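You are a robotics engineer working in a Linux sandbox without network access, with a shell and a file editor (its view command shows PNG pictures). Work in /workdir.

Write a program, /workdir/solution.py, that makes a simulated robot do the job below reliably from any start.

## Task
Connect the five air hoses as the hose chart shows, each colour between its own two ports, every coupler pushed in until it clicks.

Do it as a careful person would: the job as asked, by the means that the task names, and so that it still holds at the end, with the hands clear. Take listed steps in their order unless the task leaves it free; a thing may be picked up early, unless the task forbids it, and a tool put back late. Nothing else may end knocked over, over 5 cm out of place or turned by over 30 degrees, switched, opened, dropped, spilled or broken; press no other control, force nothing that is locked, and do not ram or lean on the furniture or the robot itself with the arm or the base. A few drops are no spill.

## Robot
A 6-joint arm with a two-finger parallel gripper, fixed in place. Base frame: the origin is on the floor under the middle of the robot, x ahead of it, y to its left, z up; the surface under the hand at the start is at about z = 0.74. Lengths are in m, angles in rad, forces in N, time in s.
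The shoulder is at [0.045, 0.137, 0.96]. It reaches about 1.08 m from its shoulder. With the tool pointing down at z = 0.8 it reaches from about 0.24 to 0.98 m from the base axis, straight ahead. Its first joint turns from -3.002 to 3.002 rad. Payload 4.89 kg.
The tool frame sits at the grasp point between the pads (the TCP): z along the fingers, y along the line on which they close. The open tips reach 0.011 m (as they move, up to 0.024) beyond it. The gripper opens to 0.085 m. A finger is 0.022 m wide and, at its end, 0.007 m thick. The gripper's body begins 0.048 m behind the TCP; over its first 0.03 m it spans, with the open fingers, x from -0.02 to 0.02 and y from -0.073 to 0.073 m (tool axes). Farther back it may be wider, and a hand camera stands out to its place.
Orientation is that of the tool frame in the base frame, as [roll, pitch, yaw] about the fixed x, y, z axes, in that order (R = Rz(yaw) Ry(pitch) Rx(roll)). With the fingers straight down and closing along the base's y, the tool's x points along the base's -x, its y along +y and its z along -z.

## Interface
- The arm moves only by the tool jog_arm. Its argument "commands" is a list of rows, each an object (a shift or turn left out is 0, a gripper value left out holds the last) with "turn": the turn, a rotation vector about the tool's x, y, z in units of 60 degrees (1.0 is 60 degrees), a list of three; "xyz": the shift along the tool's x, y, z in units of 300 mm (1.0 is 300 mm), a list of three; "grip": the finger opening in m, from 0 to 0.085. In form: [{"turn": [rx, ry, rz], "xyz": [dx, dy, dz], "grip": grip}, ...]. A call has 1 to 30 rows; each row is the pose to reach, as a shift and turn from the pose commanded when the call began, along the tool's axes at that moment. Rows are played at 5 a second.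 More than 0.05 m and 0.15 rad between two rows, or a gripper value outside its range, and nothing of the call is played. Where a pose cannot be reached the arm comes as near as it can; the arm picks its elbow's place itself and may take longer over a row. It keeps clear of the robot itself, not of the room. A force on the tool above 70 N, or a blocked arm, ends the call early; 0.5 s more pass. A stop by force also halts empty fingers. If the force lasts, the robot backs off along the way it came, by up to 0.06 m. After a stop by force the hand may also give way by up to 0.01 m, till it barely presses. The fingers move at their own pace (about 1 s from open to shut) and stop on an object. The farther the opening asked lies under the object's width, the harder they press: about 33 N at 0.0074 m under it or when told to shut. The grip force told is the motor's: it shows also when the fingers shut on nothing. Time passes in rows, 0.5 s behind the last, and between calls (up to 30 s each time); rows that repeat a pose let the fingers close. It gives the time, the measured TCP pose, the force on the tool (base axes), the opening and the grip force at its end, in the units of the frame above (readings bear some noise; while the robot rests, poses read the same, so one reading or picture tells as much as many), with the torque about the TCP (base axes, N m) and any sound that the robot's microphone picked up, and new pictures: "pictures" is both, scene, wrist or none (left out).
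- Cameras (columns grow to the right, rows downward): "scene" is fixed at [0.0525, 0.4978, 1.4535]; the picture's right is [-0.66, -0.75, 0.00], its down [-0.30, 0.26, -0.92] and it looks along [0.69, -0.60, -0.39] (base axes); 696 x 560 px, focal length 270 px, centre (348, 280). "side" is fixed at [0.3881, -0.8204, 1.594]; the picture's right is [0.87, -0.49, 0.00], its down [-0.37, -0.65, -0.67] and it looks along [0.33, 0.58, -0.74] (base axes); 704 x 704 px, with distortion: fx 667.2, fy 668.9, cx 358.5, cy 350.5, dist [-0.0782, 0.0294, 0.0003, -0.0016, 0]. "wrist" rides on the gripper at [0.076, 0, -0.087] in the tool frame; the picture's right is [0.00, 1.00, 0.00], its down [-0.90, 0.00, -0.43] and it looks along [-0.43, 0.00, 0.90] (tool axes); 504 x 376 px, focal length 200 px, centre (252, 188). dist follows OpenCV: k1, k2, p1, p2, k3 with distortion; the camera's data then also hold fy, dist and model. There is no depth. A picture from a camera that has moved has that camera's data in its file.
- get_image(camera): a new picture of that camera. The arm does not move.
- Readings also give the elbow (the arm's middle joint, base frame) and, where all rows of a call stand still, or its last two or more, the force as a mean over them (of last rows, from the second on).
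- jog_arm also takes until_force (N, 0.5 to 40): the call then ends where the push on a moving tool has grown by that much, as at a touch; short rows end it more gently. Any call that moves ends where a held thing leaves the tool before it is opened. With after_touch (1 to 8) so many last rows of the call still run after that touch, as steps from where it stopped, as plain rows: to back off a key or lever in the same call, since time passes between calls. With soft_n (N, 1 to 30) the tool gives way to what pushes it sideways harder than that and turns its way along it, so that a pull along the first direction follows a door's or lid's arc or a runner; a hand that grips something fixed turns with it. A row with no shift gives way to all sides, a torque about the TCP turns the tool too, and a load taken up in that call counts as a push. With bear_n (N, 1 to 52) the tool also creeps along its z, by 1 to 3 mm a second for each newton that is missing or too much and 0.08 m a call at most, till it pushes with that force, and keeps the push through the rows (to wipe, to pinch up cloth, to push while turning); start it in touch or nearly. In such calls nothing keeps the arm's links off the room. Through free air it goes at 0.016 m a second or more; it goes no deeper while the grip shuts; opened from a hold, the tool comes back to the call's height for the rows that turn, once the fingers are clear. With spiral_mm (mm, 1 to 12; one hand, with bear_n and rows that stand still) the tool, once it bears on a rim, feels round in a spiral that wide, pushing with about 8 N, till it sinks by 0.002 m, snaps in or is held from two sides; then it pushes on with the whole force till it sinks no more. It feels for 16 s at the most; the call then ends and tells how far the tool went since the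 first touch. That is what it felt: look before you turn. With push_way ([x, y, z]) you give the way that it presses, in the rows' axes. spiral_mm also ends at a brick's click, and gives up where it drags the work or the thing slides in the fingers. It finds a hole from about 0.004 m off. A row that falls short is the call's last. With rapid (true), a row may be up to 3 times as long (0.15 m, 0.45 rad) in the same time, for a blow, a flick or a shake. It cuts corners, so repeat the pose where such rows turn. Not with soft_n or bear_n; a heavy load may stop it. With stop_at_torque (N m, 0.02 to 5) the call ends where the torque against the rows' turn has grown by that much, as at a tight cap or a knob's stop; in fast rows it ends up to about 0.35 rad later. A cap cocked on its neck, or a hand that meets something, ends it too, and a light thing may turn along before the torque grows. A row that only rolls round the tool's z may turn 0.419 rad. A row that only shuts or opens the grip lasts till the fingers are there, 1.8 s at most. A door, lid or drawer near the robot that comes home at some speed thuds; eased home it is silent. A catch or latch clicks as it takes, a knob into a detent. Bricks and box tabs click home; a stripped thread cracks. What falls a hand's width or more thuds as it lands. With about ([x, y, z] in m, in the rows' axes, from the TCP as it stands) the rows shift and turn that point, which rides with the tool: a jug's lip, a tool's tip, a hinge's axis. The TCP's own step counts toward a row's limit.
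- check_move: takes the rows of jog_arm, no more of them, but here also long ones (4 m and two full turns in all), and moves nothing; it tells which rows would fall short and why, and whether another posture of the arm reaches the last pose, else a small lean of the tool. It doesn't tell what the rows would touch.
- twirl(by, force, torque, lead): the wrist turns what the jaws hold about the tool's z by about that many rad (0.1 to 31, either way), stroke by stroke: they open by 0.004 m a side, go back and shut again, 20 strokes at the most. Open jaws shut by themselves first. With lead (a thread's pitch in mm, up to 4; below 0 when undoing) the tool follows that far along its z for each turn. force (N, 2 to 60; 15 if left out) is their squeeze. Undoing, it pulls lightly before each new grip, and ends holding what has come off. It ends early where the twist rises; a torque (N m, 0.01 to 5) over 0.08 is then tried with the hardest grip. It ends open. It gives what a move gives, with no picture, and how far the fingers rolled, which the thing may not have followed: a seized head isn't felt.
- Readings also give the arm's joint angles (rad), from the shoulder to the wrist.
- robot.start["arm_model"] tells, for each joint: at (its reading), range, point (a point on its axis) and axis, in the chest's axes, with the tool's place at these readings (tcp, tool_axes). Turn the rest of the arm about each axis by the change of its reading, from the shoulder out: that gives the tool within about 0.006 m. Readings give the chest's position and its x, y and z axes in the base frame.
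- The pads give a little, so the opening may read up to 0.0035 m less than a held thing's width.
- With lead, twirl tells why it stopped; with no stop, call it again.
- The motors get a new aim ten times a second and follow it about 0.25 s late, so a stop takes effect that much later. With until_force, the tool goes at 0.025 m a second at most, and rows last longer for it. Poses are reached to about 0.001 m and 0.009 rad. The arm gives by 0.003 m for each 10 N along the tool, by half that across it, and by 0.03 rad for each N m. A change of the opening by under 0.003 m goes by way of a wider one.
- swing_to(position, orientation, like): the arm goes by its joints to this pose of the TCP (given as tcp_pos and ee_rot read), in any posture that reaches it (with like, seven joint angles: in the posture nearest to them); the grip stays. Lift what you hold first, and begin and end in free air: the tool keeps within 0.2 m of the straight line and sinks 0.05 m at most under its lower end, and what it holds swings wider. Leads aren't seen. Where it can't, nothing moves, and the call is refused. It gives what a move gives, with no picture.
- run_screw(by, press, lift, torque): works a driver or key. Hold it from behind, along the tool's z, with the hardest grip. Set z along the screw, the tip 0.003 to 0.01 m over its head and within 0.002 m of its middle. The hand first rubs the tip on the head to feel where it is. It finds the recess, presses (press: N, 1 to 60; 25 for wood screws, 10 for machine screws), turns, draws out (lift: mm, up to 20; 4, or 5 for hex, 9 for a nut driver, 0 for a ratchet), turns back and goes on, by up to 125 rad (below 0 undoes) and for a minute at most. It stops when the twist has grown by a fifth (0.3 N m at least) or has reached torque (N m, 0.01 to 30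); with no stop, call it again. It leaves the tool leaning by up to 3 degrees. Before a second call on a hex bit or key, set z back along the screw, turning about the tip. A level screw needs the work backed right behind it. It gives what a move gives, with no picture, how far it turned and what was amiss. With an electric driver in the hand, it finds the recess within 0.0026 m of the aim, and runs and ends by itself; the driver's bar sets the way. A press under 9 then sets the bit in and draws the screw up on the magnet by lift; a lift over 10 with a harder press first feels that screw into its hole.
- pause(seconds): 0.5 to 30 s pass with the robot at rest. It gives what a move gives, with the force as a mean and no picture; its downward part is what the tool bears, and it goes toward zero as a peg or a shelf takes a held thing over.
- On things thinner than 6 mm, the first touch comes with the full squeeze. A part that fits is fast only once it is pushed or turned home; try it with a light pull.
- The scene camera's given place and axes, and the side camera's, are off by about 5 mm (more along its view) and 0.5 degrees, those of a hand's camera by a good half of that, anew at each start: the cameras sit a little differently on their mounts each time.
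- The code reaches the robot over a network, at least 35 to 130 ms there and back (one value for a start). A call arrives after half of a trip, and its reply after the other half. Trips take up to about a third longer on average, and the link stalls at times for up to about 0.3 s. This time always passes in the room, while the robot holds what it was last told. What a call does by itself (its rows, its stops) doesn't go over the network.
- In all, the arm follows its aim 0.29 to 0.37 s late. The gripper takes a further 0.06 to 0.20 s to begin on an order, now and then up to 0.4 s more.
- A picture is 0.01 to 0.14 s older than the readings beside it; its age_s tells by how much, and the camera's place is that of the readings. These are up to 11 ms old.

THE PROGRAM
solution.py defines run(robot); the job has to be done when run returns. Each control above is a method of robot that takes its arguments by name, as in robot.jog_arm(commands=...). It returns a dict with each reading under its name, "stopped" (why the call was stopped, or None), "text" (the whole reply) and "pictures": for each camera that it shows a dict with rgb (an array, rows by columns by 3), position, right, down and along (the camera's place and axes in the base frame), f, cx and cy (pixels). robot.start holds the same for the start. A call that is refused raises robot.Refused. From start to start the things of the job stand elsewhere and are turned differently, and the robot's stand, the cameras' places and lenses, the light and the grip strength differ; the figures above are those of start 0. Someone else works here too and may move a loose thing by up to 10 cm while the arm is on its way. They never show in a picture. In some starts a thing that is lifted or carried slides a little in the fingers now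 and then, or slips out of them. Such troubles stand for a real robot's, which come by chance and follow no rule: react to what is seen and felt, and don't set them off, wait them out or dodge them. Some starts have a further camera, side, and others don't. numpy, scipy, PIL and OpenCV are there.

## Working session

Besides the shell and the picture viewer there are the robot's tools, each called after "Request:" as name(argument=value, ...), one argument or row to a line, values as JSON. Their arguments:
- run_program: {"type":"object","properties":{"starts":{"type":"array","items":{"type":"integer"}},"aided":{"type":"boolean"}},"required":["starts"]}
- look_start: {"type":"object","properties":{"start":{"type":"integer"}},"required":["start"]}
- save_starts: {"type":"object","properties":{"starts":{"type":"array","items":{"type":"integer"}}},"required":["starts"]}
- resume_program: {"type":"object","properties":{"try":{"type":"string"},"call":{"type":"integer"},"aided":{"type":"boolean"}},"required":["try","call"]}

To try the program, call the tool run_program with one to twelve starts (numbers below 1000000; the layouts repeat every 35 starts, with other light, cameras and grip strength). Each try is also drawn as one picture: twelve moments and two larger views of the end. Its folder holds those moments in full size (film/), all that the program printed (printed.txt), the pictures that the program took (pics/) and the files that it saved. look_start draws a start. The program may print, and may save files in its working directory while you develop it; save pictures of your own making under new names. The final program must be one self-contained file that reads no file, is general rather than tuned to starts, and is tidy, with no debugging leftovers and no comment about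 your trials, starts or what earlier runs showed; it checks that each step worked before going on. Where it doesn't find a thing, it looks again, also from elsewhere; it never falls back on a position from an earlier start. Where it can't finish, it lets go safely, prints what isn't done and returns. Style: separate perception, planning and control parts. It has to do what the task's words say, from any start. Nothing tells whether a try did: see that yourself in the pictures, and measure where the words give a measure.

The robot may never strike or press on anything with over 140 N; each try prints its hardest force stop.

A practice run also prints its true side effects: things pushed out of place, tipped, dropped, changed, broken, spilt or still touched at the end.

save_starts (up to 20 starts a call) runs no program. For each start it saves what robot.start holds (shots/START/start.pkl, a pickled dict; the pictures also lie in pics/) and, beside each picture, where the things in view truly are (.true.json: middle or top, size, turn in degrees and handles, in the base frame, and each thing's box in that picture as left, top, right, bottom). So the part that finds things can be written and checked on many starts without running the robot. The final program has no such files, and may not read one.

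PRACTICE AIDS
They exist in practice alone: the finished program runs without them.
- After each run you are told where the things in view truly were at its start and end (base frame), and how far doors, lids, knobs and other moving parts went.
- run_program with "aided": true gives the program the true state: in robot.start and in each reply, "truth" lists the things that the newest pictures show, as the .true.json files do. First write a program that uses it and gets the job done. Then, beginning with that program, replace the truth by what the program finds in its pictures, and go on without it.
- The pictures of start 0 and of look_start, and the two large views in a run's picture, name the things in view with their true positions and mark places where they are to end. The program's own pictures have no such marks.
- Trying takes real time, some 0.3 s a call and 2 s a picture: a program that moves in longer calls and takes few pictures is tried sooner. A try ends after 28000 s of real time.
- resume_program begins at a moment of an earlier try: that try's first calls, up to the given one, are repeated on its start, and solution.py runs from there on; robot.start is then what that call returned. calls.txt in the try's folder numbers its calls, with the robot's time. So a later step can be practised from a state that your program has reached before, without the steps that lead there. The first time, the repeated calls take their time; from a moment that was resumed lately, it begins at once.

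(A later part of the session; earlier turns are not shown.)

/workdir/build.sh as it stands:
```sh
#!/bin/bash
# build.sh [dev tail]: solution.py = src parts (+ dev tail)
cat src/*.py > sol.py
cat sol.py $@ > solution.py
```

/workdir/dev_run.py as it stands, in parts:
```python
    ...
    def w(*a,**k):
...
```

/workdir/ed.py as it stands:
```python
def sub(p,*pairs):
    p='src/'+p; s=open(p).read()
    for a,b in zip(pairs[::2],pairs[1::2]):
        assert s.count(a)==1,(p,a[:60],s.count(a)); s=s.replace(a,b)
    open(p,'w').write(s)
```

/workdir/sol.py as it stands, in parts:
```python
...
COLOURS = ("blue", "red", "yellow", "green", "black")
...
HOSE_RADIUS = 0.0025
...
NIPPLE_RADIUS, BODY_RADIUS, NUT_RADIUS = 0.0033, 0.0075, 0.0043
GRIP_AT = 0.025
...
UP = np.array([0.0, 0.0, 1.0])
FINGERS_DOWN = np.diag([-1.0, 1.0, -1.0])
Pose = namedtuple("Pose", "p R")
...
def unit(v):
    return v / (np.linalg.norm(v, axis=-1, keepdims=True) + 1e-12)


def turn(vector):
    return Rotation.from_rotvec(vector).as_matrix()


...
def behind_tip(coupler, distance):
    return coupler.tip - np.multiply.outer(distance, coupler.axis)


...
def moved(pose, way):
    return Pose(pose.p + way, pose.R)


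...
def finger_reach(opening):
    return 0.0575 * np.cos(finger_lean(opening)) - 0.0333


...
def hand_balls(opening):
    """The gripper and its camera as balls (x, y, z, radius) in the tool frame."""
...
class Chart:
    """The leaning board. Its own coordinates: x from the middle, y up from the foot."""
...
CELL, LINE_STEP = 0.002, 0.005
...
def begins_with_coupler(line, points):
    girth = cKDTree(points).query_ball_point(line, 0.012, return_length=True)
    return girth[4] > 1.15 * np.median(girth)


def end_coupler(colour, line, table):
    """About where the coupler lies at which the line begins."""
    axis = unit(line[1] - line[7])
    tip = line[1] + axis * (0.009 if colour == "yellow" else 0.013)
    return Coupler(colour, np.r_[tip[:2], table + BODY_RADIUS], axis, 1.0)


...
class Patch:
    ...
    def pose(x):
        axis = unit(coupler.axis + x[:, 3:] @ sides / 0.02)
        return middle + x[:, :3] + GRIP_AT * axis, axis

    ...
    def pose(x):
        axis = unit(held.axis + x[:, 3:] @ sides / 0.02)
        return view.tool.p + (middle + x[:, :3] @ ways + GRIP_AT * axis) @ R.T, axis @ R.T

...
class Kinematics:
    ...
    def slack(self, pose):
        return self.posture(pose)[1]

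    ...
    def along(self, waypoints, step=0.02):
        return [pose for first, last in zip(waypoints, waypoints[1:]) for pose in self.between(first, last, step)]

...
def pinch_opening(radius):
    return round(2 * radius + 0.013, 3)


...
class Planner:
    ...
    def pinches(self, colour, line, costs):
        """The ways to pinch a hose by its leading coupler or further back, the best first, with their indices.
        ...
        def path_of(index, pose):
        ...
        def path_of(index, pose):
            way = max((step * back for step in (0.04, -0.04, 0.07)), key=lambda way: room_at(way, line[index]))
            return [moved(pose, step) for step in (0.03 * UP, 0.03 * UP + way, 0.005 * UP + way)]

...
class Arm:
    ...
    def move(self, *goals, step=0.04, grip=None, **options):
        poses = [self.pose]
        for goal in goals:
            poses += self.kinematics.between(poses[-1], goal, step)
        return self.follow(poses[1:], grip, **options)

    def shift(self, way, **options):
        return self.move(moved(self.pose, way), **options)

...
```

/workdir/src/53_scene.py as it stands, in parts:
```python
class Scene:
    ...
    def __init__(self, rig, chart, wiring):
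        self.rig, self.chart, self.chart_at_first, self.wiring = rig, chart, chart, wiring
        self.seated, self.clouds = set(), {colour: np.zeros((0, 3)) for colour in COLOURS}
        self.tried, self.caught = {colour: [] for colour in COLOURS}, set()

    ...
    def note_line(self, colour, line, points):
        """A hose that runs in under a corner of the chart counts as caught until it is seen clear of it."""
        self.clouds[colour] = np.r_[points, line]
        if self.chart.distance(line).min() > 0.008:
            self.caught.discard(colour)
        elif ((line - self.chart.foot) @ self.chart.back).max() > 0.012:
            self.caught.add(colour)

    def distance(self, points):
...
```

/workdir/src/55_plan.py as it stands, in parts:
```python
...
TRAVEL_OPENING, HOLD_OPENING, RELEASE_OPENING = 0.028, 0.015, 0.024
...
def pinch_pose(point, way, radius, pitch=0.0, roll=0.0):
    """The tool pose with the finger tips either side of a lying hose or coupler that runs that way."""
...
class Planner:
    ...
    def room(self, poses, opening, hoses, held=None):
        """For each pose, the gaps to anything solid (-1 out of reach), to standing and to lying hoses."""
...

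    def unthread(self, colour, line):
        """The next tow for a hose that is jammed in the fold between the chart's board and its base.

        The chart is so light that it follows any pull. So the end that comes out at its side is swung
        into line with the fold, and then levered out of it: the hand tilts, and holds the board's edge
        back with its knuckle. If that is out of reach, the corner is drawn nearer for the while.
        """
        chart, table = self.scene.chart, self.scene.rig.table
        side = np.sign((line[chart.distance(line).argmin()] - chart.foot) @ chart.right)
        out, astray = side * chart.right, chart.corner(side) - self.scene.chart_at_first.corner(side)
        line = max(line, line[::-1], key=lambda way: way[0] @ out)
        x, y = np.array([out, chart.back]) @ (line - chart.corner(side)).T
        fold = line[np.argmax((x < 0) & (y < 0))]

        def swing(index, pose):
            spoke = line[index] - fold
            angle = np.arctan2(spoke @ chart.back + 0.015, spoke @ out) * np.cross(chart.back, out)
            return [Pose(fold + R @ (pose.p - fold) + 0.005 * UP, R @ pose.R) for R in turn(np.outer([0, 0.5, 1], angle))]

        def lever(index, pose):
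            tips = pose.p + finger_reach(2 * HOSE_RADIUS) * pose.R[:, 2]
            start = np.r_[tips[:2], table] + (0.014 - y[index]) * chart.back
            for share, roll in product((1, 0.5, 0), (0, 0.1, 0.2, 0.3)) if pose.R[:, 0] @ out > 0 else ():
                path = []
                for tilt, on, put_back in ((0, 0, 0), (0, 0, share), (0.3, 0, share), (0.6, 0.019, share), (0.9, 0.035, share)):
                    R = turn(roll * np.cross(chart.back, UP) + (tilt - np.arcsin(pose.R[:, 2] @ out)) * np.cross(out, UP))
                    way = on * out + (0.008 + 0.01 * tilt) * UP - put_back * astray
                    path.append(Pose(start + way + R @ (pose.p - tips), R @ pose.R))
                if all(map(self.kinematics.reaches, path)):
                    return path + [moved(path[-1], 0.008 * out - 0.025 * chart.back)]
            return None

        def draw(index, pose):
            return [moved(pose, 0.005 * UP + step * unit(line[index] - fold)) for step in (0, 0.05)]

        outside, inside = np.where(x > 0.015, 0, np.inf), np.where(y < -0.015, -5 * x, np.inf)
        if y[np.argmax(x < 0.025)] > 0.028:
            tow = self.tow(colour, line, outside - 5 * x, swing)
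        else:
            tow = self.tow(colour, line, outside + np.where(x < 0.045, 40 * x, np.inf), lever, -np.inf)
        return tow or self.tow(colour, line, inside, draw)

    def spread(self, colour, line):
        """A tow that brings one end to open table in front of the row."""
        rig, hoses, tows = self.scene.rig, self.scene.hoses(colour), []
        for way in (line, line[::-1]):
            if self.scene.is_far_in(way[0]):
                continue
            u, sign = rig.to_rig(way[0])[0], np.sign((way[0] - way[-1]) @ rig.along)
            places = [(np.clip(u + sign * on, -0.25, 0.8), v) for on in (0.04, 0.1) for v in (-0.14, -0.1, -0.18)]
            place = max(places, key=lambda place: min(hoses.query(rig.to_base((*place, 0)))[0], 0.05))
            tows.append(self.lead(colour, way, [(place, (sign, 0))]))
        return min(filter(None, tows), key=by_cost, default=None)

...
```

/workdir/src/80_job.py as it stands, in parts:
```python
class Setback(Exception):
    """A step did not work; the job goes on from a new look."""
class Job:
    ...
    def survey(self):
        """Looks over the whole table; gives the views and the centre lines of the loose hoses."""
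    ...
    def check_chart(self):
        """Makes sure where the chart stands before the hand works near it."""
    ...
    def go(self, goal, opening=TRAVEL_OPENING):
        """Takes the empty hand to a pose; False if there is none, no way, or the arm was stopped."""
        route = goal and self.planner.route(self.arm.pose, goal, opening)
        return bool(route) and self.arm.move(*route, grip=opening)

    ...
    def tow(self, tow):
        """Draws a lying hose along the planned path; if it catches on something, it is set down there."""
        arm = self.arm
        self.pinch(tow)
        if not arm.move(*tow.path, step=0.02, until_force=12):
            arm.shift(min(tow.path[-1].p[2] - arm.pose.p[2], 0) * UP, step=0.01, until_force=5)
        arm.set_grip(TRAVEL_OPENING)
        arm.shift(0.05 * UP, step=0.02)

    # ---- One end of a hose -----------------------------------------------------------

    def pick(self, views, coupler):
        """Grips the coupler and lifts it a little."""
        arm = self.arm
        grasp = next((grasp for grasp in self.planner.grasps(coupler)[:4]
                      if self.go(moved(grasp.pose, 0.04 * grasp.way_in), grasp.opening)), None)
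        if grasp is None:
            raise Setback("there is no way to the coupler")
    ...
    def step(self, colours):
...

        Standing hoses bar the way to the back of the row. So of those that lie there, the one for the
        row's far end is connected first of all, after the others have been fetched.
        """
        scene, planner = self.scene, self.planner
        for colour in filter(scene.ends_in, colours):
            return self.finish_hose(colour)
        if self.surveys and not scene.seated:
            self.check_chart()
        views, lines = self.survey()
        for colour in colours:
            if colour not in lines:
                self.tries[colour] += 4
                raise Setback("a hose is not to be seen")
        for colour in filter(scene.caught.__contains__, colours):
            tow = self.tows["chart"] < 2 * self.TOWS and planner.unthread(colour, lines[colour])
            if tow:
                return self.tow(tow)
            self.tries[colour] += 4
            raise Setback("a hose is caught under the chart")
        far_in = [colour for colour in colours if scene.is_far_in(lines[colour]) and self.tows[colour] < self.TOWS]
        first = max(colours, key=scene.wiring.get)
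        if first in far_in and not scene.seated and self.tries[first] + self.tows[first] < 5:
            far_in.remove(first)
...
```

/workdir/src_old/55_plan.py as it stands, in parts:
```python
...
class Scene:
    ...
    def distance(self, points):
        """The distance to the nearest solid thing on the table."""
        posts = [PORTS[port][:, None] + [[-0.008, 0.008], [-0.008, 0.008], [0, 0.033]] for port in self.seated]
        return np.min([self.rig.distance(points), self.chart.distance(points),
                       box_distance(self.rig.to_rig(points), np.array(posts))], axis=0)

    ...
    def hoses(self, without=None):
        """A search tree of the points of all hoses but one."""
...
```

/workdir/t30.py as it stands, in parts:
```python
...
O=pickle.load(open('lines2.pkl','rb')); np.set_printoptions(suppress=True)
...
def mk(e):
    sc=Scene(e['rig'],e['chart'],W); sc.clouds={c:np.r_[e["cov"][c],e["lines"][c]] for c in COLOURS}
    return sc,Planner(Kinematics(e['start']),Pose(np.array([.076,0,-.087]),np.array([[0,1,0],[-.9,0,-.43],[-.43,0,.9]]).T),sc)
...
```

View /workdir/v/a.png

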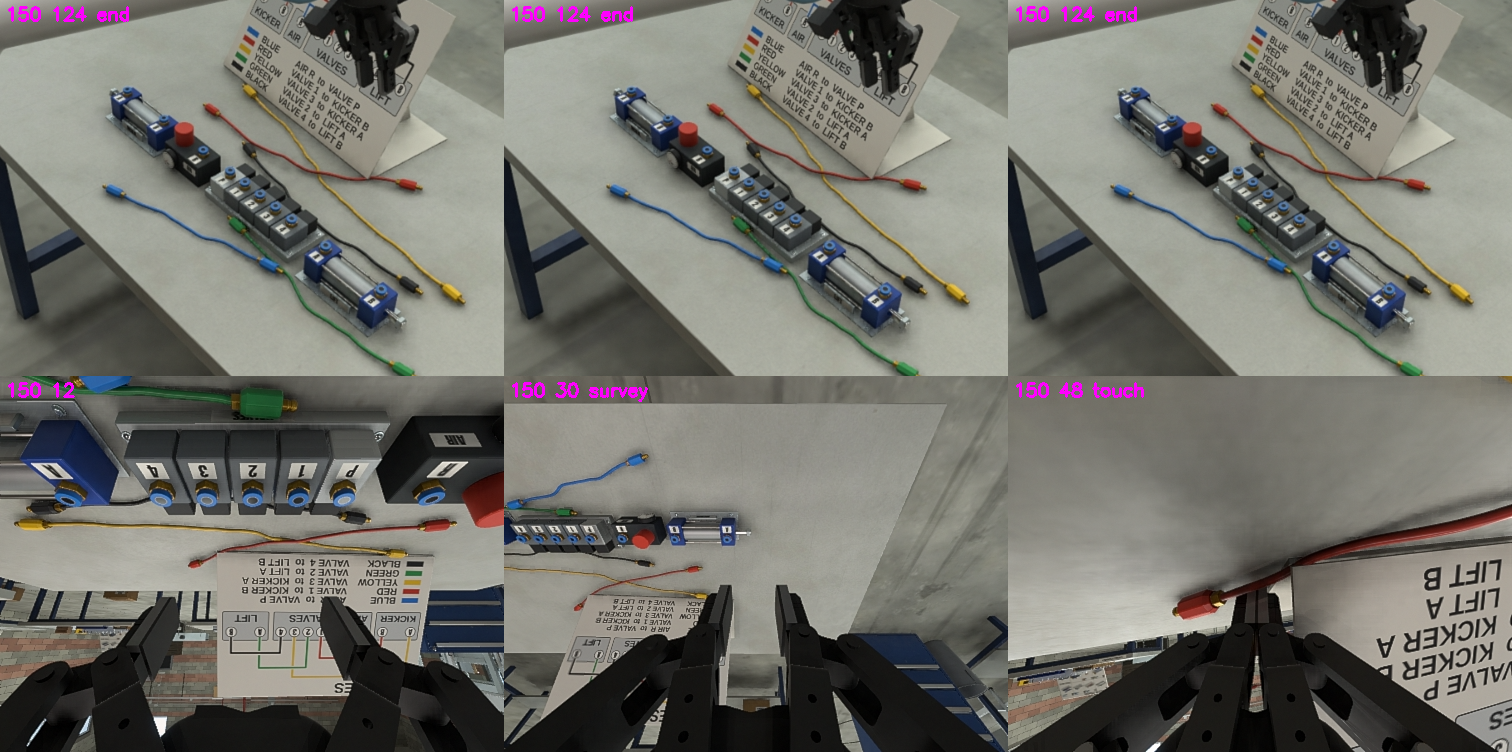

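```bash
cd /workdir && cat ed.py && python3 - <<'E'
s=open('src/55_plan.py').read()
a=s.index('    def unthread(self'); b=s.index('    def spread(self')
new='''    def unthread(self, colour, line):
        """The next tow for a hose that is jammed in the fold between the chart's board and its base.

        The chart is so light that it follows any pull. So the end that comes out at its side is swung
        forward, and then levered out: the hand tilts, and holds the board's edge back with its body.
        """
        chart, reaches = self.scene.chart, self.kinematics.reaches
        side = np.sign((line[chart.distance(line).argmin()] - chart.foot) @ chart.right)
        out, back, corner = side * chart.right, chart.back, chart.corner(side)
        line = max(line, line[::-1], key=lambda way: way[0] @ out)
        x, y = np.array([out, back]) @ (line - corner).T
        fold, stubs = line[np.argmax((x < 0) & (y < 0))], np.hypot(x, np.minimum(y, 0))

        def levering(stub, roll):
            for tilt in (0.15, 0.3, 0.45, 0.6, 0.7):
                R = turn(tilt * np.cross(out, UP)) @ turn(roll * np.cross(back, UP))
                R = R @ np.array([out, np.cross(out, UP), -UP]).T
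                tips = corner + np.array([max(stub, 0.01 + 0.075 * np.sin(tilt)), 0.014 + 0.06 * roll,
                                          0.002 + 0.012 * tilt]) @ [out, back, UP]
                yield Pose(tips - finger_reach(2 * HOSE_RADIUS) * R[:, 2], R)

        def lever(index, pose):
            for roll in (0.05, 0.1, 0.15, 0.2, 0.25) if pose.R[:, 0] @ out > 0 else ():
                path = list(levering(max(stubs[index], 0.02), roll))
                if all(map(reaches, path)):
                    return [moved(pose, 0.004 * UP), *path, moved(path[-1], 0.008 * out - 0.03 * back)]
            return None

        def swing(index, pose):
            spoke, far = line[index] - fold, not all(map(reaches, levering(0.025, 0.1)))
            angle = (np.arctan2(spoke @ back, spoke @ out) + (0.9 if far else 0.1)) * np.cross(back, out)
            return [Pose(fold + turn(share * angle) @ spoke + turn(share * follow * angle) @ (pose.p - line[index])
                         + 0.005 * UP, turn(share * follow * angle) @ pose.R)
                    for follow in [0.5 if far else 1] for share in np.linspace(0, 1, 5)]

        beside = (x > 0.012) & (stubs < 0.045) & (y < 0.028)
        return (self.tow(colour, line, np.where(beside, 40 * stubs, np.inf), lever, -np.inf)
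                or self.tow(colour, line, np.where(x > 0.015, -5 * x, np.inf), swing))

    def chart_push(self):
        """Where to begin and end a push that sets a corner of the chart back in its place, or None."""
        chart, home = self.scene.chart, self.scene.chart_at_first
        side = max((-0.85, 0.85), key=lambda side: (home.corner(side) - chart.corner(side)) @ home.back)
        if (home.corner(side) - chart.corner(side)) @ home.back > 0.015:
            for pitch, sign in product((0.5, 0.35, 0.65), (1, -1)):
                ends = [pinch_pose(place + 0.02 * UP, sign * home.back, HOSE_RADIUS, sign * pitch)
                        for place in (chart.corner(side) - 0.015 * chart.back, home.corner(side))]
                if self.kinematics.reaches(ends[1]) and self.room(ends, HOLD_OPENING, self.scene.hoses()).solid[0] > 0.004:
                    return ends
        return None

'''
open('src/55_plan.py','w').write(s[:a]+new+s[b:])
s=open('src/80_job.py').read()
s=s.replace('''    # ---- One end of a hose ---''','''    def put_chart_back(self):
        """Pushes the chart back to where it stood before a hose was levered out of it."""
        for _ in range(3):
            push = self.planner.chart_push()
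            if not push or not self.go(push[0], HOLD_OPENING):
                break
            self.arm.move(push[1], step=0.02, until_force=12)
            self.arm.shift(-0.04 * self.arm.pose.R[:, 2], step=0.02)
            self.scene.chart = self.scene.chart_at_first
            self.check_chart()

    # ---- One end of a hose ---''')
s=s.replace('''            self.check_chart()
        views, lines = self.survey()
''','''            self.check_chart()
            if self.tows["chart"]:
                self.put_chart_back()
        views, lines = self.survey()
''')
open('src/80_job.py','w').write(s)
E
./build.sh; cat > t32.py <<'E'
from t30 import *
for k in (5,10,15):
    e=O[k]; rig=e['rig']; sc,P=mk(e); col='red' if k==10 else 'black'; L=e['lines'][col]; ch=sc.chart
    side=np.sign((L[ch.distance(L).argmin()]-ch.foot)@ch.right); out=ch.right*side; c=ch.foot+.21*out; A=np.array([out,ch.back,UP])
    F=lambda p:(A@(p-c)*1e3).round().astype(int).tolist()
    D=lambda T:T and (round(T.cost,2),T.radius,F(T.point),(A@T.pose.R[:,2]).round(2),len(T.path),F(T.path[-1].p),(A@T.path[-1].R[:,2]).round(2))
    t=time.time(); T=P.unthread(col,L); print(k,D(T),round(time.time()-t))
    for sl in (.28,-.4,-.9):
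        L3=max(L,L[::-1],key=lambda w:w[0]@out).copy(); xy=(L3-c)@A.T; f=np.argmax(xy[:,1]<0); L3[:f]=L3[f]+np.arange(f,0,-1)[:,None]*.005*unit(out+sl*ch.back)
        sc.clouds[col]=L3; T=P.unthread(col,L3); print('   lever',sl,D(T))
    for ang in (0.15,0.3,0.5):
        n=Chart(ch.foot,ch.yaw+side*ang); n=Chart(n.foot+c-n.corner(side),n.yaw); sc.chart=n; p=P.chart_push(); print('  push',ang,p and [(F(q.p),(A@q.R[:,2]).round(2),(A@q.R[:,0]).round(2)) for q in p])
E
python3 t32.py
```

```text
def sub(p,*pairs):
    p='src/'+p; s=open(p).read()
    for a,b in zip(pairs[::2],pairs[1::2]):
        assert s.count(a)==1,(p,a[:60],s.count(a)); s=s.replace(a,b)
    open(p,'w').write(s)
5 (np.float64(0.45), 0.0075, [91, 91, 5], array([ 0.29,  0.41, -0.87]), 5, [118, -23, 35], array([ 0.49,  0.12, -0.87])) 0
   lever 0.28 (np.float64(1.5), 0.0025, [30, 18, 0], array([-0.02,  0.08, -1.  ]), 7, [51, -14, 29], array([ 0.64,  0.05, -0.76]))
   lever -0.4 (np.float64(1.28), 0.0025, [18, -27, 0], array([ 0.,  0., -1.]), 7, [51, -14, 29], array([ 0.64,  0.05, -0.76]))
   lever -0.9 (np.float64(-0.25), 0.0025, [50, -86, 0], array([ 0.,  0., -1.]), 5, [68, -46, 27], array([ 0.,  0., -1.]))
  push 0.15 [([-382, -75, 44], array([-0.  ,  0.48, -0.88]), array([0.  , 0.88, 0.48])), ([-389, -2, 44], array([-0.  ,  0.48, -0.88]), array([0.  , 0.88, 0.48]))]
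  push 0.3 [([-367, -131, 44], array([-0.  ,  0.48, -0.88]), array([0.  , 0.88, 0.48])), ([-389, -2, 44], array([-0.  ,  0.48, -0.88]), array([0.  , 0.88, 0.48]))]
  push 0.5 [([-334, -201, 44], array([-0.  ,  0.48, -0.88]), array([0.  , 0.88, 0.48])), ([-389, -2, 44], array([-0.  ,  0.48, -0.88]), array([0.  , 0.88, 0.48]))]
10 None 0
   lever 0.28 None
   lever -0.4 None
   lever -0.9 (np.float64(0.01), 0.0025, [24, -33, 0], array([-0.18,  0.17, -0.97]), 5, [16, -34, 29], array([-0.17,  0.18, -0.97]))
  push 0.15 [([-382, -75, 44], array([-0.  ,  0.48, -0.88]), array([-0.  , -0.88, -0.48])), ([-389, -2, 44], array([-0.  ,  0.48, -0.88]), array([-0.  , -0.88, -0.48]))]
  push 0.3 [([-367, -131, 44], array([-0.  ,  0.48, -0.88]), array([-0.  , -0.88, -0.48])), ([-389, -2, 44], array([-0.  ,  0.48, -0.88]), array([-0.  , -0.88, -0.48]))]
  push 0.5 None
15 (np.float64(-0.43), 0.0075, [87, 61, 6], array([ 0.,  0., -1.]), 5, [54, -104, 34], array([ 0.,  0., -1.])) 0
   lever 0.28 (np.float64(1.29), 0.0025, [32, 14, 0], array([ 0.,  0., -1.]), 7, [51, -9, 28], array([ 0.63,  0.2 , -0.75]))
   lever -0.4 (np.float64(1.26), 0.0025, [21, -24, 0], array([ 0.,  0., -1.]), 7, [51, -9, 28], array([ 0.63,  0.2 , -0.75]))
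   lever -0.9 None
  push 0.15 None
  push 0.3 None
  push 0.5 None
```

```bash
cd /workdir && python3 - <<'E'
from t30 import *
for k in (15,10,5):
    e=O[k]; rig=e['rig']; sc,P=mk(e); col='red' if k==10 else 'black'; L=e['lines'][col]; ch=sc.chart; K=P.kinematics
    side=np.sign((L[ch.distance(L).argmin()]-ch.foot)@ch.right); out=ch.right*side; c=ch.foot+.21*out; A=np.array([out,ch.back,UP])
    for s in (0.85,0.6):
        p=ch.corner(-side*s)+0.02*UP; way=unit((p-K.shoulder)*[1,1,0])
        print(k,s,p.round(3),[[round(K.slack(pinch_pose(p,w,HOSE_RADIUS,pi)),3) for pi in (0.5,0.65,0.8,0.95)] for w in (ch.back,way)])
    if k==10:
        L=max(L,L[::-1],key=lambda w:w[0]@out); cp=end_coupler(col,L,rig.table); print(begins_with_coupler(L,sc.clouds[col]),A@cp.axis)
        for pi in (0.25,0.5,0.7,0.9): print(pi,[round(K.slack(pinch_pose(behind_tip(cp,GRIP_AT),cp.axis,BODY_RADIUS,pi,r)),3) for r in (-0.28,0,0.16,0.28)],[round(K.slack(pinch_pose(L[i],unit(L[i-3]-L[i+3]),HOSE_RADIUS,pi,0.08)),3) for i in (10,12,14,16)])
E
```

```text
15 0.85 [ 1.008 -0.572  0.762] [[np.float64(-0.119), np.float64(-0.101), np.float64(-0.087), np.float64(-0.08)], [np.float64(-0.087), np.float64(-0.062), np.float64(-0.043), np.float64(-0.032)]]
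15 0.6 [ 0.994 -0.522  0.762] [[np.float64(-0.079), np.float64(-0.06), np.float64(-0.046), np.float64(-0.038)], [np.float64(-0.05), np.float64(-0.024), np.float64(-0.012), np.float64(-0.015)]]
10 0.85 [1.004 0.133 0.762] [[np.float64(-0.023), np.float64(-0.024), np.float64(-0.025), np.float64(-0.026)], [np.float64(-0.005), np.float64(-0.007), np.float64(-0.009), np.float64(-0.012)]]
10 0.6 [1.001 0.081 0.762] [[np.float64(-0.033), np.float64(-0.033), np.float64(-0.033), np.float64(-0.033)], [np.float64(-0.005), np.float64(-0.006), np.float64(-0.009), np.float64(-0.012)]]
True [0.78408054 0.62065909 0.        ]
0.25 [np.float64(-0.12), np.float64(-0.071), np.float64(-0.047), np.float64(-0.032)] [np.float64(-0.03), np.float64(-0.023), np.float64(-0.014), np.float64(-0.006)]
0.5 [np.float64(-0.077), np.float64(-0.03), np.float64(-0.007), np.float64(0.007)] [np.float64(0.016), np.float64(0.02), np.float64(0.03), np.float64(0.037)]
0.7 [np.float64(-0.053), np.float64(-0.007), np.float64(0.015), np.float64(0.027)] [np.float64(0.03), np.float64(0.043), np.float64(0.044), np.float64(0.046)]
0.9 [np.float64(-0.042), np.float64(0.003), np.float64(0.024), np.float64(0.034)] [np.float64(0.021), np.float64(0.039), np.float64(0.034), np.float64(0.035)]
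5 0.85 [1.023 0.113 0.762] [[np.float64(0.011), np.float64(0.009), np.float64(0.005), np.float64(0.0)], [np.float64(-0.006), np.float64(-0.007), np.float64(-0.009), np.float64(-0.013)]]
5 0.6 [1.011 0.062 0.762] [[np.float64(0.0), np.float64(-0.001), np.float64(-0.004), np.float64(-0.008)], [np.float64(-0.005), np.float64(-0.007), np.float64(-0.009), np.float64(-0.012)]]
```

```bash
cd /workdir && python3 - <<'E'
from ed import sub
s=open('src/55_plan.py').read()
a=s.index('    def unthread(self'); b=s.index('    def spread(self')
new='''    def unthread(self, colour, line):
        """The next tow for a hose that is jammed in the fold between the chart's board and its base.

        The chart is so light that it follows any pull. So the end that comes out at its side is swung
        forward, and then levered out: the hand tilts, and holds the board's edge back with its body.
        A corner that is too far off for that is first drawn nearer.
        """
        chart, side, reaches = self.scene.chart, self.scene.caught[colour], self.kinematics.reaches
        out, back, corner = side * chart.right, chart.back, chart.corner(side)
        line = max(line, line[::-1], key=lambda way: way[0] @ out)
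        x, y = np.array([out, back]) @ (line - corner).T
        fold = np.argmax((x < 0) & (y < 0) & (np.hypot(x, y) < 0.07))
        stubs = np.where(np.arange(len(line)) < fold, np.hypot(x, np.minimum(y, 0)), np.nan)

        def levering(stub):
            for roll in (0.05, 0.1, 0.15, 0.2):
                path = []
                for tilt in (0.15, 0.3, 0.45, 0.6):
                    R = turn(tilt * np.cross(out, UP)) @ turn(roll * np.cross(back, UP))
                    R = R @ np.array([out, np.cross(out, UP), -UP]).T
                    tips = max(stub, 0.01 + 0.085 * np.sin(tilt)), 0.014 + 0.05 * roll, 0.002 + 0.012 * tilt
                    path.append(Pose(corner + tips @ np.array([out, back, UP]) - finger_reach(0.005) * R[:, 2], R))
                if all(map(reaches, path)):
                    return path + [moved(path[-1], 0.008 * out - 0.03 * back)]
            return None

        def lever(index, pose):
            path = pose.R[:, 0] @ (line[index] - line[fold]) > 0 and levering(stubs[index])
            return path and [moved(pose, 0.004 * UP)] + path

        def swing(index, pose):
            spoke = line[index] - line[fold]
            angle = np.arctan2(spoke @ back + 0.015, spoke @ out) * np.cross(back, out)
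            return [Pose(line[fold] + R @ (pose.p - line[fold]) + 0.005 * UP, R @ pose.R)
                    for R in turn(np.outer([0, 0.5, 1], angle))]

        def draw(index, pose):
            end = line[fold] + (LINE_STEP * (fold - index) + 0.05) * unit(0.4 * out - back)
            return [moved(pose, 0.005 * UP + way) for way in (0, (end - line[index]) @ back * back, end - line[index])]

        if not levering(0.025):
            return self.tow(colour, line, np.where(stubs > 0.015, -5 * stubs, np.inf), draw)
        beside = (stubs > 0.018) & (stubs < 0.045) & (y < 0.028)
        return (self.tow(colour, line, np.where(beside, 40 * stubs, np.inf), lever, -np.inf)
                or self.tow(colour, line, np.where(stubs > 0.015, -5 * stubs, np.inf), swing))

    def chart_push(self, spared):
        """The two ends of the longest push that sets the chart back toward its place, or None.

        The sides at which a hose is still caught are spared.
        """
        chart, home, hoses = self.scene.chart, self.scene.chart_at_first, self.scene.hoses()
        places = [place for place in (-0.85, -0.6, -0.35, 0.35, 0.6, 0.85) if np.sign(place) not in spared]
        pushes = [(chart.corner(place), share * (home.corner(place) - chart.corner(place)))
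                  for place, share in product(places, (1, 0.85, 0.7, 0.55))]
        for start, way in sorted(pushes, key=lambda push: -push[1] @ chart.back):
            if way @ chart.back < 0.015:
                break
            pivot = unit(np.cross(start - self.kinematics.shoulder, UP))
            for lean, spin in product((0.5, 0.7, 0.9), (0, 1.4, -1.4, 2.4, -2.4)):
                R = turn(lean * pivot) @ turn(spin * UP) @ FINGERS_DOWN
                touch = Pose(start + 0.005 * chart.back + 0.028 * UP - finger_reach(HOLD_OPENING) * R[:, 2], R)
                ends = [moved(touch, -0.025 * chart.back), moved(touch, way)]
                if self.kinematics.reaches(ends[1]) and self.room(ends[:1], HOLD_OPENING, hoses).solid[0] > 0.008:
                    return ends
        return None

'''
open('src/55_plan.py','w').write(s[:a]+new+s[b:])
s=open('src/80_job.py').read()
a=s.index('    def put_chart_back'); b=s.index('    # ---- One end of a hose')
s=s[:a]+'''    def push_chart(self, start, end):
        self.tows["push"] += 1
        if not self.go(start, HOLD_OPENING):
            raise Setback("there is no way to the chart")
        self.arm.move(end, step=0.02, until_force=12)
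        self.arm.shift(-0.04 * self.arm.pose.R[:, 2], step=0.02)

'''+s[b:]
open('src/80_job.py','w').write(s)
sub('80_job.py','''            if self.tows["chart"]:
                self.put_chart_back()
''','','''        for colour in filter(scene.caught.__contains__, colours):
            tow = self.tows["chart"] < 2 * self.TOWS and''','''        caught = {colour: scene.caught[colour] for colour in colours if colour in scene.caught}
        push = self.tows["chart"] and self.tows["push"] < 2 * self.TOWS and planner.chart_push(caught.values())
        if push:
            return self.push_chart(*push)
        for colour in caught:
            tow = self.tows["chart"] < 2 * self.TOWS and''')
sub('53_scene.py','{colour: [] for colour in COLOURS}, set()','{colour: [] for colour in COLOURS}, {}',
'''        if self.chart.distance(line).min() > 0.008:
            self.caught.discard(colour)
        elif ((line - self.chart.foot) @ self.chart.back).max() > 0.012:
            self.caught.add(colour)
''','''        gaps, offsets = self.chart.distance(line), line - self.chart.foot
        if gaps.min() > 0.008:
            self.caught.pop(colour, None)
        elif (offsets @ self.chart.back).max() > 0.012:
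            self.caught[colour] = np.sign(offsets[gaps.argmin()] @ self.chart.right)
''','''until it is seen clear of it."""''','''on that side until it is seen clear."""''')
E
./build.sh; cat > t32.py <<'E'
from t30 import *
for k in (5,10,15):
    e=O[k]; rig=e['rig']; sc,P=mk(e); col='red' if k==10 else 'black'; L=e['lines'][col]; ch=sc.chart; sc.note_line(col,L,e['cov'][col])
    side=sc.caught[col]; out=ch.right*side; c=ch.foot+.21*out; A=np.array([out,ch.back,UP])
    F=lambda p:(A@(p-c)*1e3).round().astype(int).tolist()
    D=lambda T:T and (round(T.cost,2),T.radius,F(T.point),(A@T.pose.R[:,2]).round(2),len(T.path),F(T.path[-1].p),(A@T.path[-1].R[:,2]).round(2))
    t=time.time(); T=P.unthread(col,L); print(k,D(T),round(time.time()-t))
    d=(0.017*out-0.045*ch.back)*(k==10); sc.chart=Chart(ch.foot+d,ch.yaw)
    for sl in (.28,-.4,-2):
        L3=max(L,L[::-1],key=lambda w:w[0]@out).copy(); xy=(L3-c)@A.T; f=np.argmax(xy[:,1]<0); L3[:f]=L3[f]+np.arange(f,0,-1)[:,None]*.005*unit(out+sl*ch.back)
        sc.clouds[col]=L3+d; T=P.unthread(col,L3+d); print('   lever',sl,D(T))
    for ang in (-0.15,0.15,0.3,0.5):
        n=Chart(ch.foot,ch.yaw+side*ang); n=Chart(n.foot+ch.corner(side*np.sign(ang))-n.corner(side*np.sign(ang)),n.yaw); sc.chart=n; t=time.time(); p=P.chart_push([]); print('  push',ang,p and ([F(q.p) for q in p],(A@p[0].R[:,2]).round(2),(A@p[0].R[:,0]).round(2)),round(time.time()-t))
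E
python3 t32.py
```

```text
5 (np.float64(0.45), 0.0075, [91, 91, 5], array([ 0.29,  0.41, -0.87]), 3, [118, -18, 35], array([ 0.48,  0.13, -0.87])) 1
   lever 0.28 (np.float64(1.5), 0.0025, [30, 18, 0], array([-0.02,  0.08, -1.  ]), 6, [52, -15, 29], array([ 0.56,  0.05, -0.82]))
   lever -0.4 (np.float64(1.28), 0.0025, [18, -27, 0], array([ 0.,  0., -1.]), 6, [52, -15, 29], array([ 0.56,  0.05, -0.82]))
   lever -2 (np.float64(-0.53), 0.0025, [9, -105, 0], array([ 0.,  0., -1.]), 3, [33, -74, 27], array([ 0.,  0., -1.]))
  push -0.15 ([[-39, -89, 49], [-31, -7, 49]], array([ 0.01,  0.48, -0.88]), array([ 0.24, -0.85, -0.46])) 0
  push 0.15 ([[-377, -89, 49], [-385, -6, 49]], array([-0.18,  0.45, -0.88]), array([ 0.2 , -0.86, -0.48])) 0
  push 0.3 ([[-361, -145, 49], [-386, -6, 49]], array([-0.18,  0.44, -0.88]), array([ 0.2 , -0.86, -0.47])) 0
  push 0.5 ([[-327, -215, 49], [-387, -6, 49]], array([-0.18,  0.44, -0.88]), array([ 0.2 , -0.86, -0.47])) 0
10 None 0
   lever 0.28 None
   lever -0.4 (np.float64(1.88), 0.0025, [31, -57, 0], array([ 0.03,  0.07, -1.  ]), 6, [69, -58, 29], array([ 0.56,  0.1 , -0.82]))
   lever -2 None
  push -0.15 ([[-41, -89, 49], [-33, -6, 49]], array([ 0.09,  0.47, -0.88]), array([ 0.07, -0.88, -0.47])) 0
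  push 0.15 ([[-379, -89, 49], [-387, -6, 49]], array([-0.1 ,  0.47, -0.88]), array([ 0.03, -0.88, -0.47])) 0
  push 0.3 ([[-363, -145, 49], [-388, -7, 49]], array([-0.09,  0.47, -0.88]), array([ 0.03, -0.88, -0.47])) 0
  push 0.5 ([[-111, -95, 49], [-140, -7, 49]], array([ 0.05,  0.48, -0.88]), array([ 0.06, -0.88, -0.47])) 1
15 (np.float64(-0.43), 0.0075, [87, 61, 6], array([ 0.,  0., -1.]), 3, [103, -13, 34], array([ 0.,  0., -1.])) 0
   lever 0.28 (np.float64(1.29), 0.0025, [32, 14, 0], array([ 0.,  0., -1.]), 6, [53, -12, 29], array([ 0.56,  0.15, -0.82]))
   lever -0.4 (np.float64(1.15), 0.0025, [11, -20, 0], array([ 0.,  0., -1.]), 6, [53, -12, 29], array([ 0.56,  0.15, -0.82]))
   lever -2 None
  push -0.15 ([[-33, -88, 49], [-25, -5, 49]], array([-0.26,  0.41, -0.88]), array([ 0.2 , -0.87, -0.46])) 0
  push 0.15 ([[-316, -83, 43], [-323, -8, 43]], array([-0.56,  0.54, -0.62]), array([ 0.03, -0.74, -0.67])) 0
  push 0.3 ([[-301, -131, 43], [-323, -8, 43]], array([-0.58,  0.53, -0.62]), array([-0.8 , -0.52,  0.3 ])) 0
  push 0.5 ([[-271, -191, 43], [-324, -8, 43]], array([-0.59,  0.51, -0.62]), array([ 0.02, -0.76, -0.65])) 0
```

```bash
cd /workdir && python3 - <<'E'
from t30 import *
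e=O[10]; rig=e['rig']; sc,P=mk(e); col='red'; L=e['lines'][col]; ch=sc.chart; sc.note_line(col,L,e['cov'][col])
side=sc.caught[col]; out=ch.right*side; c=ch.foot+.21*out; A=np.array([out,ch.back,UP]); F=lambda p:(A@(p-c)*1e3).round().astype(int).tolist()
def tow(colour,line,costs,path_of,least=0.002):
    hoses=sc.hoses(colour); n=0; print('costs',np.flatnonzero(np.isfinite(costs)))
    for i,t in P.pinches(colour,line,costs):
        g=np.min(P.room([t.pose,moved(t.pose,.05*UP)],pinch_opening(t.radius),hoses)[:2],axis=0)
        if P.kinematics.slack(t.pose)>-0.005 and n<12:
            n+=1; path=path_of(i,t.pose); print(i,(A@t.pose.R[:,2]).round(2),(A@t.pose.R[:,0]).round(2),g.round(4),round(P.kinematics.slack(t.pose),3),path and np.min(P.room(P.kinematics.along([t.pose]+path),HOLD_OPENING,hoses)[:2],axis=0).round(3)[:12])
P.tow=tow; P.unthread(col,L)
d=(0.017*out-0.045*ch.back); sc.chart=Chart(ch.foot+d,ch.yaw); sl=-2
L3=max(L,L[::-1],key=lambda w:w[0]@out).copy(); xy=(L3-c)@A.T; f=np.argmax(xy[:,1]<0); L3[:f]=L3[f]+np.arange(f,0,-1)[:,None]*.005*unit(out+sl*ch.back)
sc.clouds[col]=L3+d; P.unthread(col,L3+d)
E
```

```text
costs [ 0  1  2  3  4  5  6  7  8  9 10 11 12 13]
12 [ 0.36  0.32 -0.88] [0.65 0.59 0.48] [-0.0222 -0.0024] 0.009 [-0.019 -0.008  0.004  0.007  0.007  0.007  0.007  0.007  0.007]
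12 [ 0.36  0.32 -0.88] [-0.65 -0.59 -0.48] [-0.0222 -0.0024] 0.009 [-0.019 -0.008  0.004  0.007  0.007  0.007  0.007  0.007  0.007]
12 [ 0.3   0.38 -0.87] [0.65 0.59 0.48] [-0.017  0.001] 0.02 [-0.015 -0.004  0.007  0.007  0.007  0.007  0.007  0.007  0.007]
12 [ 0.41  0.26 -0.87] [0.65 0.59 0.48] [-1. -1.] -0.004 [-1.    -0.011  0.003  0.007  0.007  0.007  0.007  0.007  0.007]
12 [ 0.41  0.26 -0.87] [-0.65 -0.59 -0.48] [-1. -1.] -0.004 [-1.    -0.011  0.003  0.007  0.007  0.007  0.007  0.007  0.007]
12 [ 0.3   0.38 -0.87] [-0.65 -0.59 -0.48] [-0.017  0.001] 0.02 [-0.015 -0.004  0.007  0.007  0.007  0.007  0.007  0.007  0.007]
4 [ 0.19  0.5  -0.84] [0.69 0.54 0.48] [-0.007   0.0058] 0.007 [-0.005  0.005  0.012  0.012  0.012  0.012  0.012  0.012  0.012  0.012
  0.004  0.008]
4 [ 0.19  0.5  -0.84] [-0.69 -0.54 -0.48] [-0.007   0.0058] 0.007 [-0.005  0.005  0.012  0.012  0.012  0.012  0.012  0.012  0.011  0.009
  0.004  0.008]
costs [12 13 14 15 16]
costs [ 0  1  2  3  4  5  6  7  8  9 10 11 12 13 14 15 16]
```

```bash
cd /workdir && python3 - <<'E'
from t30 import *
e=O[10]; rig=e['rig']; sc,P=mk(e); col='red'; L=e['lines'][col]; ch=sc.chart; sc.note_line(col,L,e['cov'][col])
side=sc.caught[col]; out=ch.right*side; c=ch.foot+.21*out; A=np.array([out,ch.back,UP]); F=lambda p:(A@(p-c)*1e3).round().astype(int).tolist()
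L=max(L,L[::-1],key=lambda w:w[0]@out); cp=end_coupler(col,L,rig.table)
def true_d(p):
    o=p-ch.foot; x=np.maximum(np.abs(o@ch.right)-0.21,0); s=o@ch.slope; s=np.maximum(np.maximum(-s,s-.305),0); n=o@np.cross(ch.right,ch.slope); n=np.maximum(np.maximum(n,-n-0.003),0)
    return np.sqrt(x*x+s*s+n*n)
b=hand_balls(0.028)
for at in (0.025,0.018):
  for pi,r,tw in ((0.5,0.28,0),(0.5,0.16,0),(0.42,0.28,0),(0.5,0.28,0.2),(0.5,0.16,0.3),(0.6,0.16,0.3)):
    for sg in (1,):
        po=pinch_pose(behind_tip(cp,at),turn(UP*tw*side)@cp.axis*sg,BODY_RADIUS,pi*sg,r*sg); pts=po.p+b[:,:3]@po.R.T
        d=ch.distance(pts)-b[:,3]; t=true_d(pts)-b[:,3]; print(at,pi,r,tw,'slack',round(P.kinematics.slack(po),3),'model',d.min().round(4),F(pts[d.argmin()]),b[d.argmin(),3],'true',t.min().round(4),F(pts[t.argmin()]))
E
```

```text
0.025 0.5 0.28 0 slack 0.007 model -0.007 [-2, 55, 94] 0.006 true -0.006 [-2, 55, 94]
0.025 0.5 0.16 0 slack -0.007 model -0.0146 [-11, 66, 97] 0.006 true -0.0059 [-8, 60, 98]
0.025 0.42 0.28 0 slack -0.004 model -0.0037 [1, 59, 107] 0.006 true -0.0034 [1, 59, 107]
0.025 0.5 0.28 0.2 slack 0.007 model -0.0021 [4, 48, 86] 0.006 true -0.0018 [4, 48, 86]
0.025 0.5 0.16 0.3 slack -0.001 model -0.0082 [-2, 50, 79] 0.006 true -0.0052 [1, 59, 95]
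0.025 0.6 0.16 0.3 slack -0.0 model -0.0072 [-1, 47, 67] 0.006 true -0.006 [-6, 44, 74]
0.018 0.5 0.28 0 slack 0.001 model -0.0053 [0, 59, 103] 0.006 true -0.0052 [0, 59, 103]
0.018 0.5 0.16 0 slack -0.013 model -0.0126 [-7, 69, 96] 0.006 true -0.0048 [1, 59, 100]
0.018 0.42 0.28 0 slack -0.01 model -0.0005 [5, 63, 107] 0.006 true -0.0005 [5, 63, 107]
0.018 0.5 0.28 0.2 slack 0.001 model -0.0006 [5, 49, 94] 0.006 true 0.001 [5, 49, 94]
0.018 0.5 0.16 0.3 slack -0.007 model -0.0073 [-1, 52, 88] 0.006 true -0.006 [-1, 52, 88]
0.018 0.6 0.16 0.3 slack -0.001 model -0.0068 [-1, 49, 74] 0.006 true -0.0049 [1, 56, 91]
```

```bash
cd /workdir && grep -E "TOW|chart|lines|SETBACK" runs/022_start185/log.txt | cut -c1-150 | head -24; python3 mo.py 022_start185:$(grep -E " lines " runs/022_start185/log.txt | head -4 | cut -d' ' -f1 | paste -sd,)
```

```text
39 55 chart [0. 0. 0.] 0 {'red'}
39 55 lines 6 ('blu', 335, [153, -149], [463, -56]) ('red', 460, [88, 113], [496, 274]) ('yel', 635, [686, 113], [82, 214]) ('gre', 395, [729, -44], [
39 55 TOW [T(red 0.51 r0.0025 [359.7 179.6   2.5] z-0.97 to P([319.7 158.4  31.1]))]
72 107 chart [-4.  28.8  0. ] -6 {'red'}
72 107 lines 6 ('blu', 330, [153, -146], [458, -56]) ('red', 455, [38, 118], [414, 264]) ('yel', 640, [684, 112], [74, 219]) ('gre', 400, [728, -46], 
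72 107 TOW [T(red 0.58 r0.0025 [261.3 141.2   2.5] z-1.00 to P([214.  124.8  29.1]))]
105 160 chart [-18.8  52.1   0. ] -13 {'red', 'yellow'}
105 160 lines 6 ('blu', 330, [153, -147], [459, -57]) ('red', 455, [-11, 113], [389, 215]) ('yel', 630, [666, 114], [67, 214]) ('gre', 400, [729, -44]
105 160 TOW [T(red 0.63 r0.0025 [222.9 126.8   2.5] z-1.00 to P([173.6 118.5  29.1]))]
138 211 chart [-20.5  77.5   0. ] -18 {'red'}
138 211 lines 6 ('blu', 330, [152, -145], [459, -58]) ('red', 455, [-61, 109], [338, 192]) ('yel', 635, [630, 116], [36, 220]) ('gre', 395, [728, -46]
138 211 TOW [T(red 0.61 r0.0025 [172.9 119.9   2.5] z-1.00 to P([123.1 116.5  29.1]))]
171 263 chart [-25.1 102.3   0. ] -23 {'red'}
171 263 lines 6 ('blu', 330, [152, -149], [457, -56]) ('red', 460, [-109, 109], [299, 171]) ('yel', 635, [605, 116], [19, 220]) ('gre', 400, [728, -44
171 263 TOW [T(red 0.65 r0.0025 [129.2 116.1   2.5] z-1.00 to P([ 79.3 118.7  29.1]))]
204 314 chart [-16.1 134.1   0. ] -29 {'red', 'yellow'}
204 314 lines 6 ('blu', 330, [153, -149], [457, -54]) ('red', 455, [-158, 105], [251, 161]) ('yel', 630, [589, 115], [11, 221]) ('gre', 400, [343, -44
204 314 TOW [T(red 0.63 r0.0025 [ 76.3 121.7   2.5] z-1.00 to P([ 26.7 127.9  29.1]))]
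237 364 chart [ -4.8 159.2   0. ] -33 {'red', 'black'}
237 364 lines 6 ('blu', 335, [152, -149], [462, -57]) ('red', 455, [-206, 104], [212, 152]) ('yel', 640, [588, 115], [8, 216]) ('gre', 395, [728, -45]
237 364 SETBACK a hose is caught under the chart
259 397 chart [ -5.8 158.6   0. ] -33 {'red', 'black'}
259 397 lines 6 ('blu', 330, [151, -142], [459, -56]) ('red', 445, [-200, 100], [206, 149]) ('yel', 640, [585, 114], [7, 218]) ('gre', 400, [728, -44]
259 397 SETBACK a hose is caught under the chart
```

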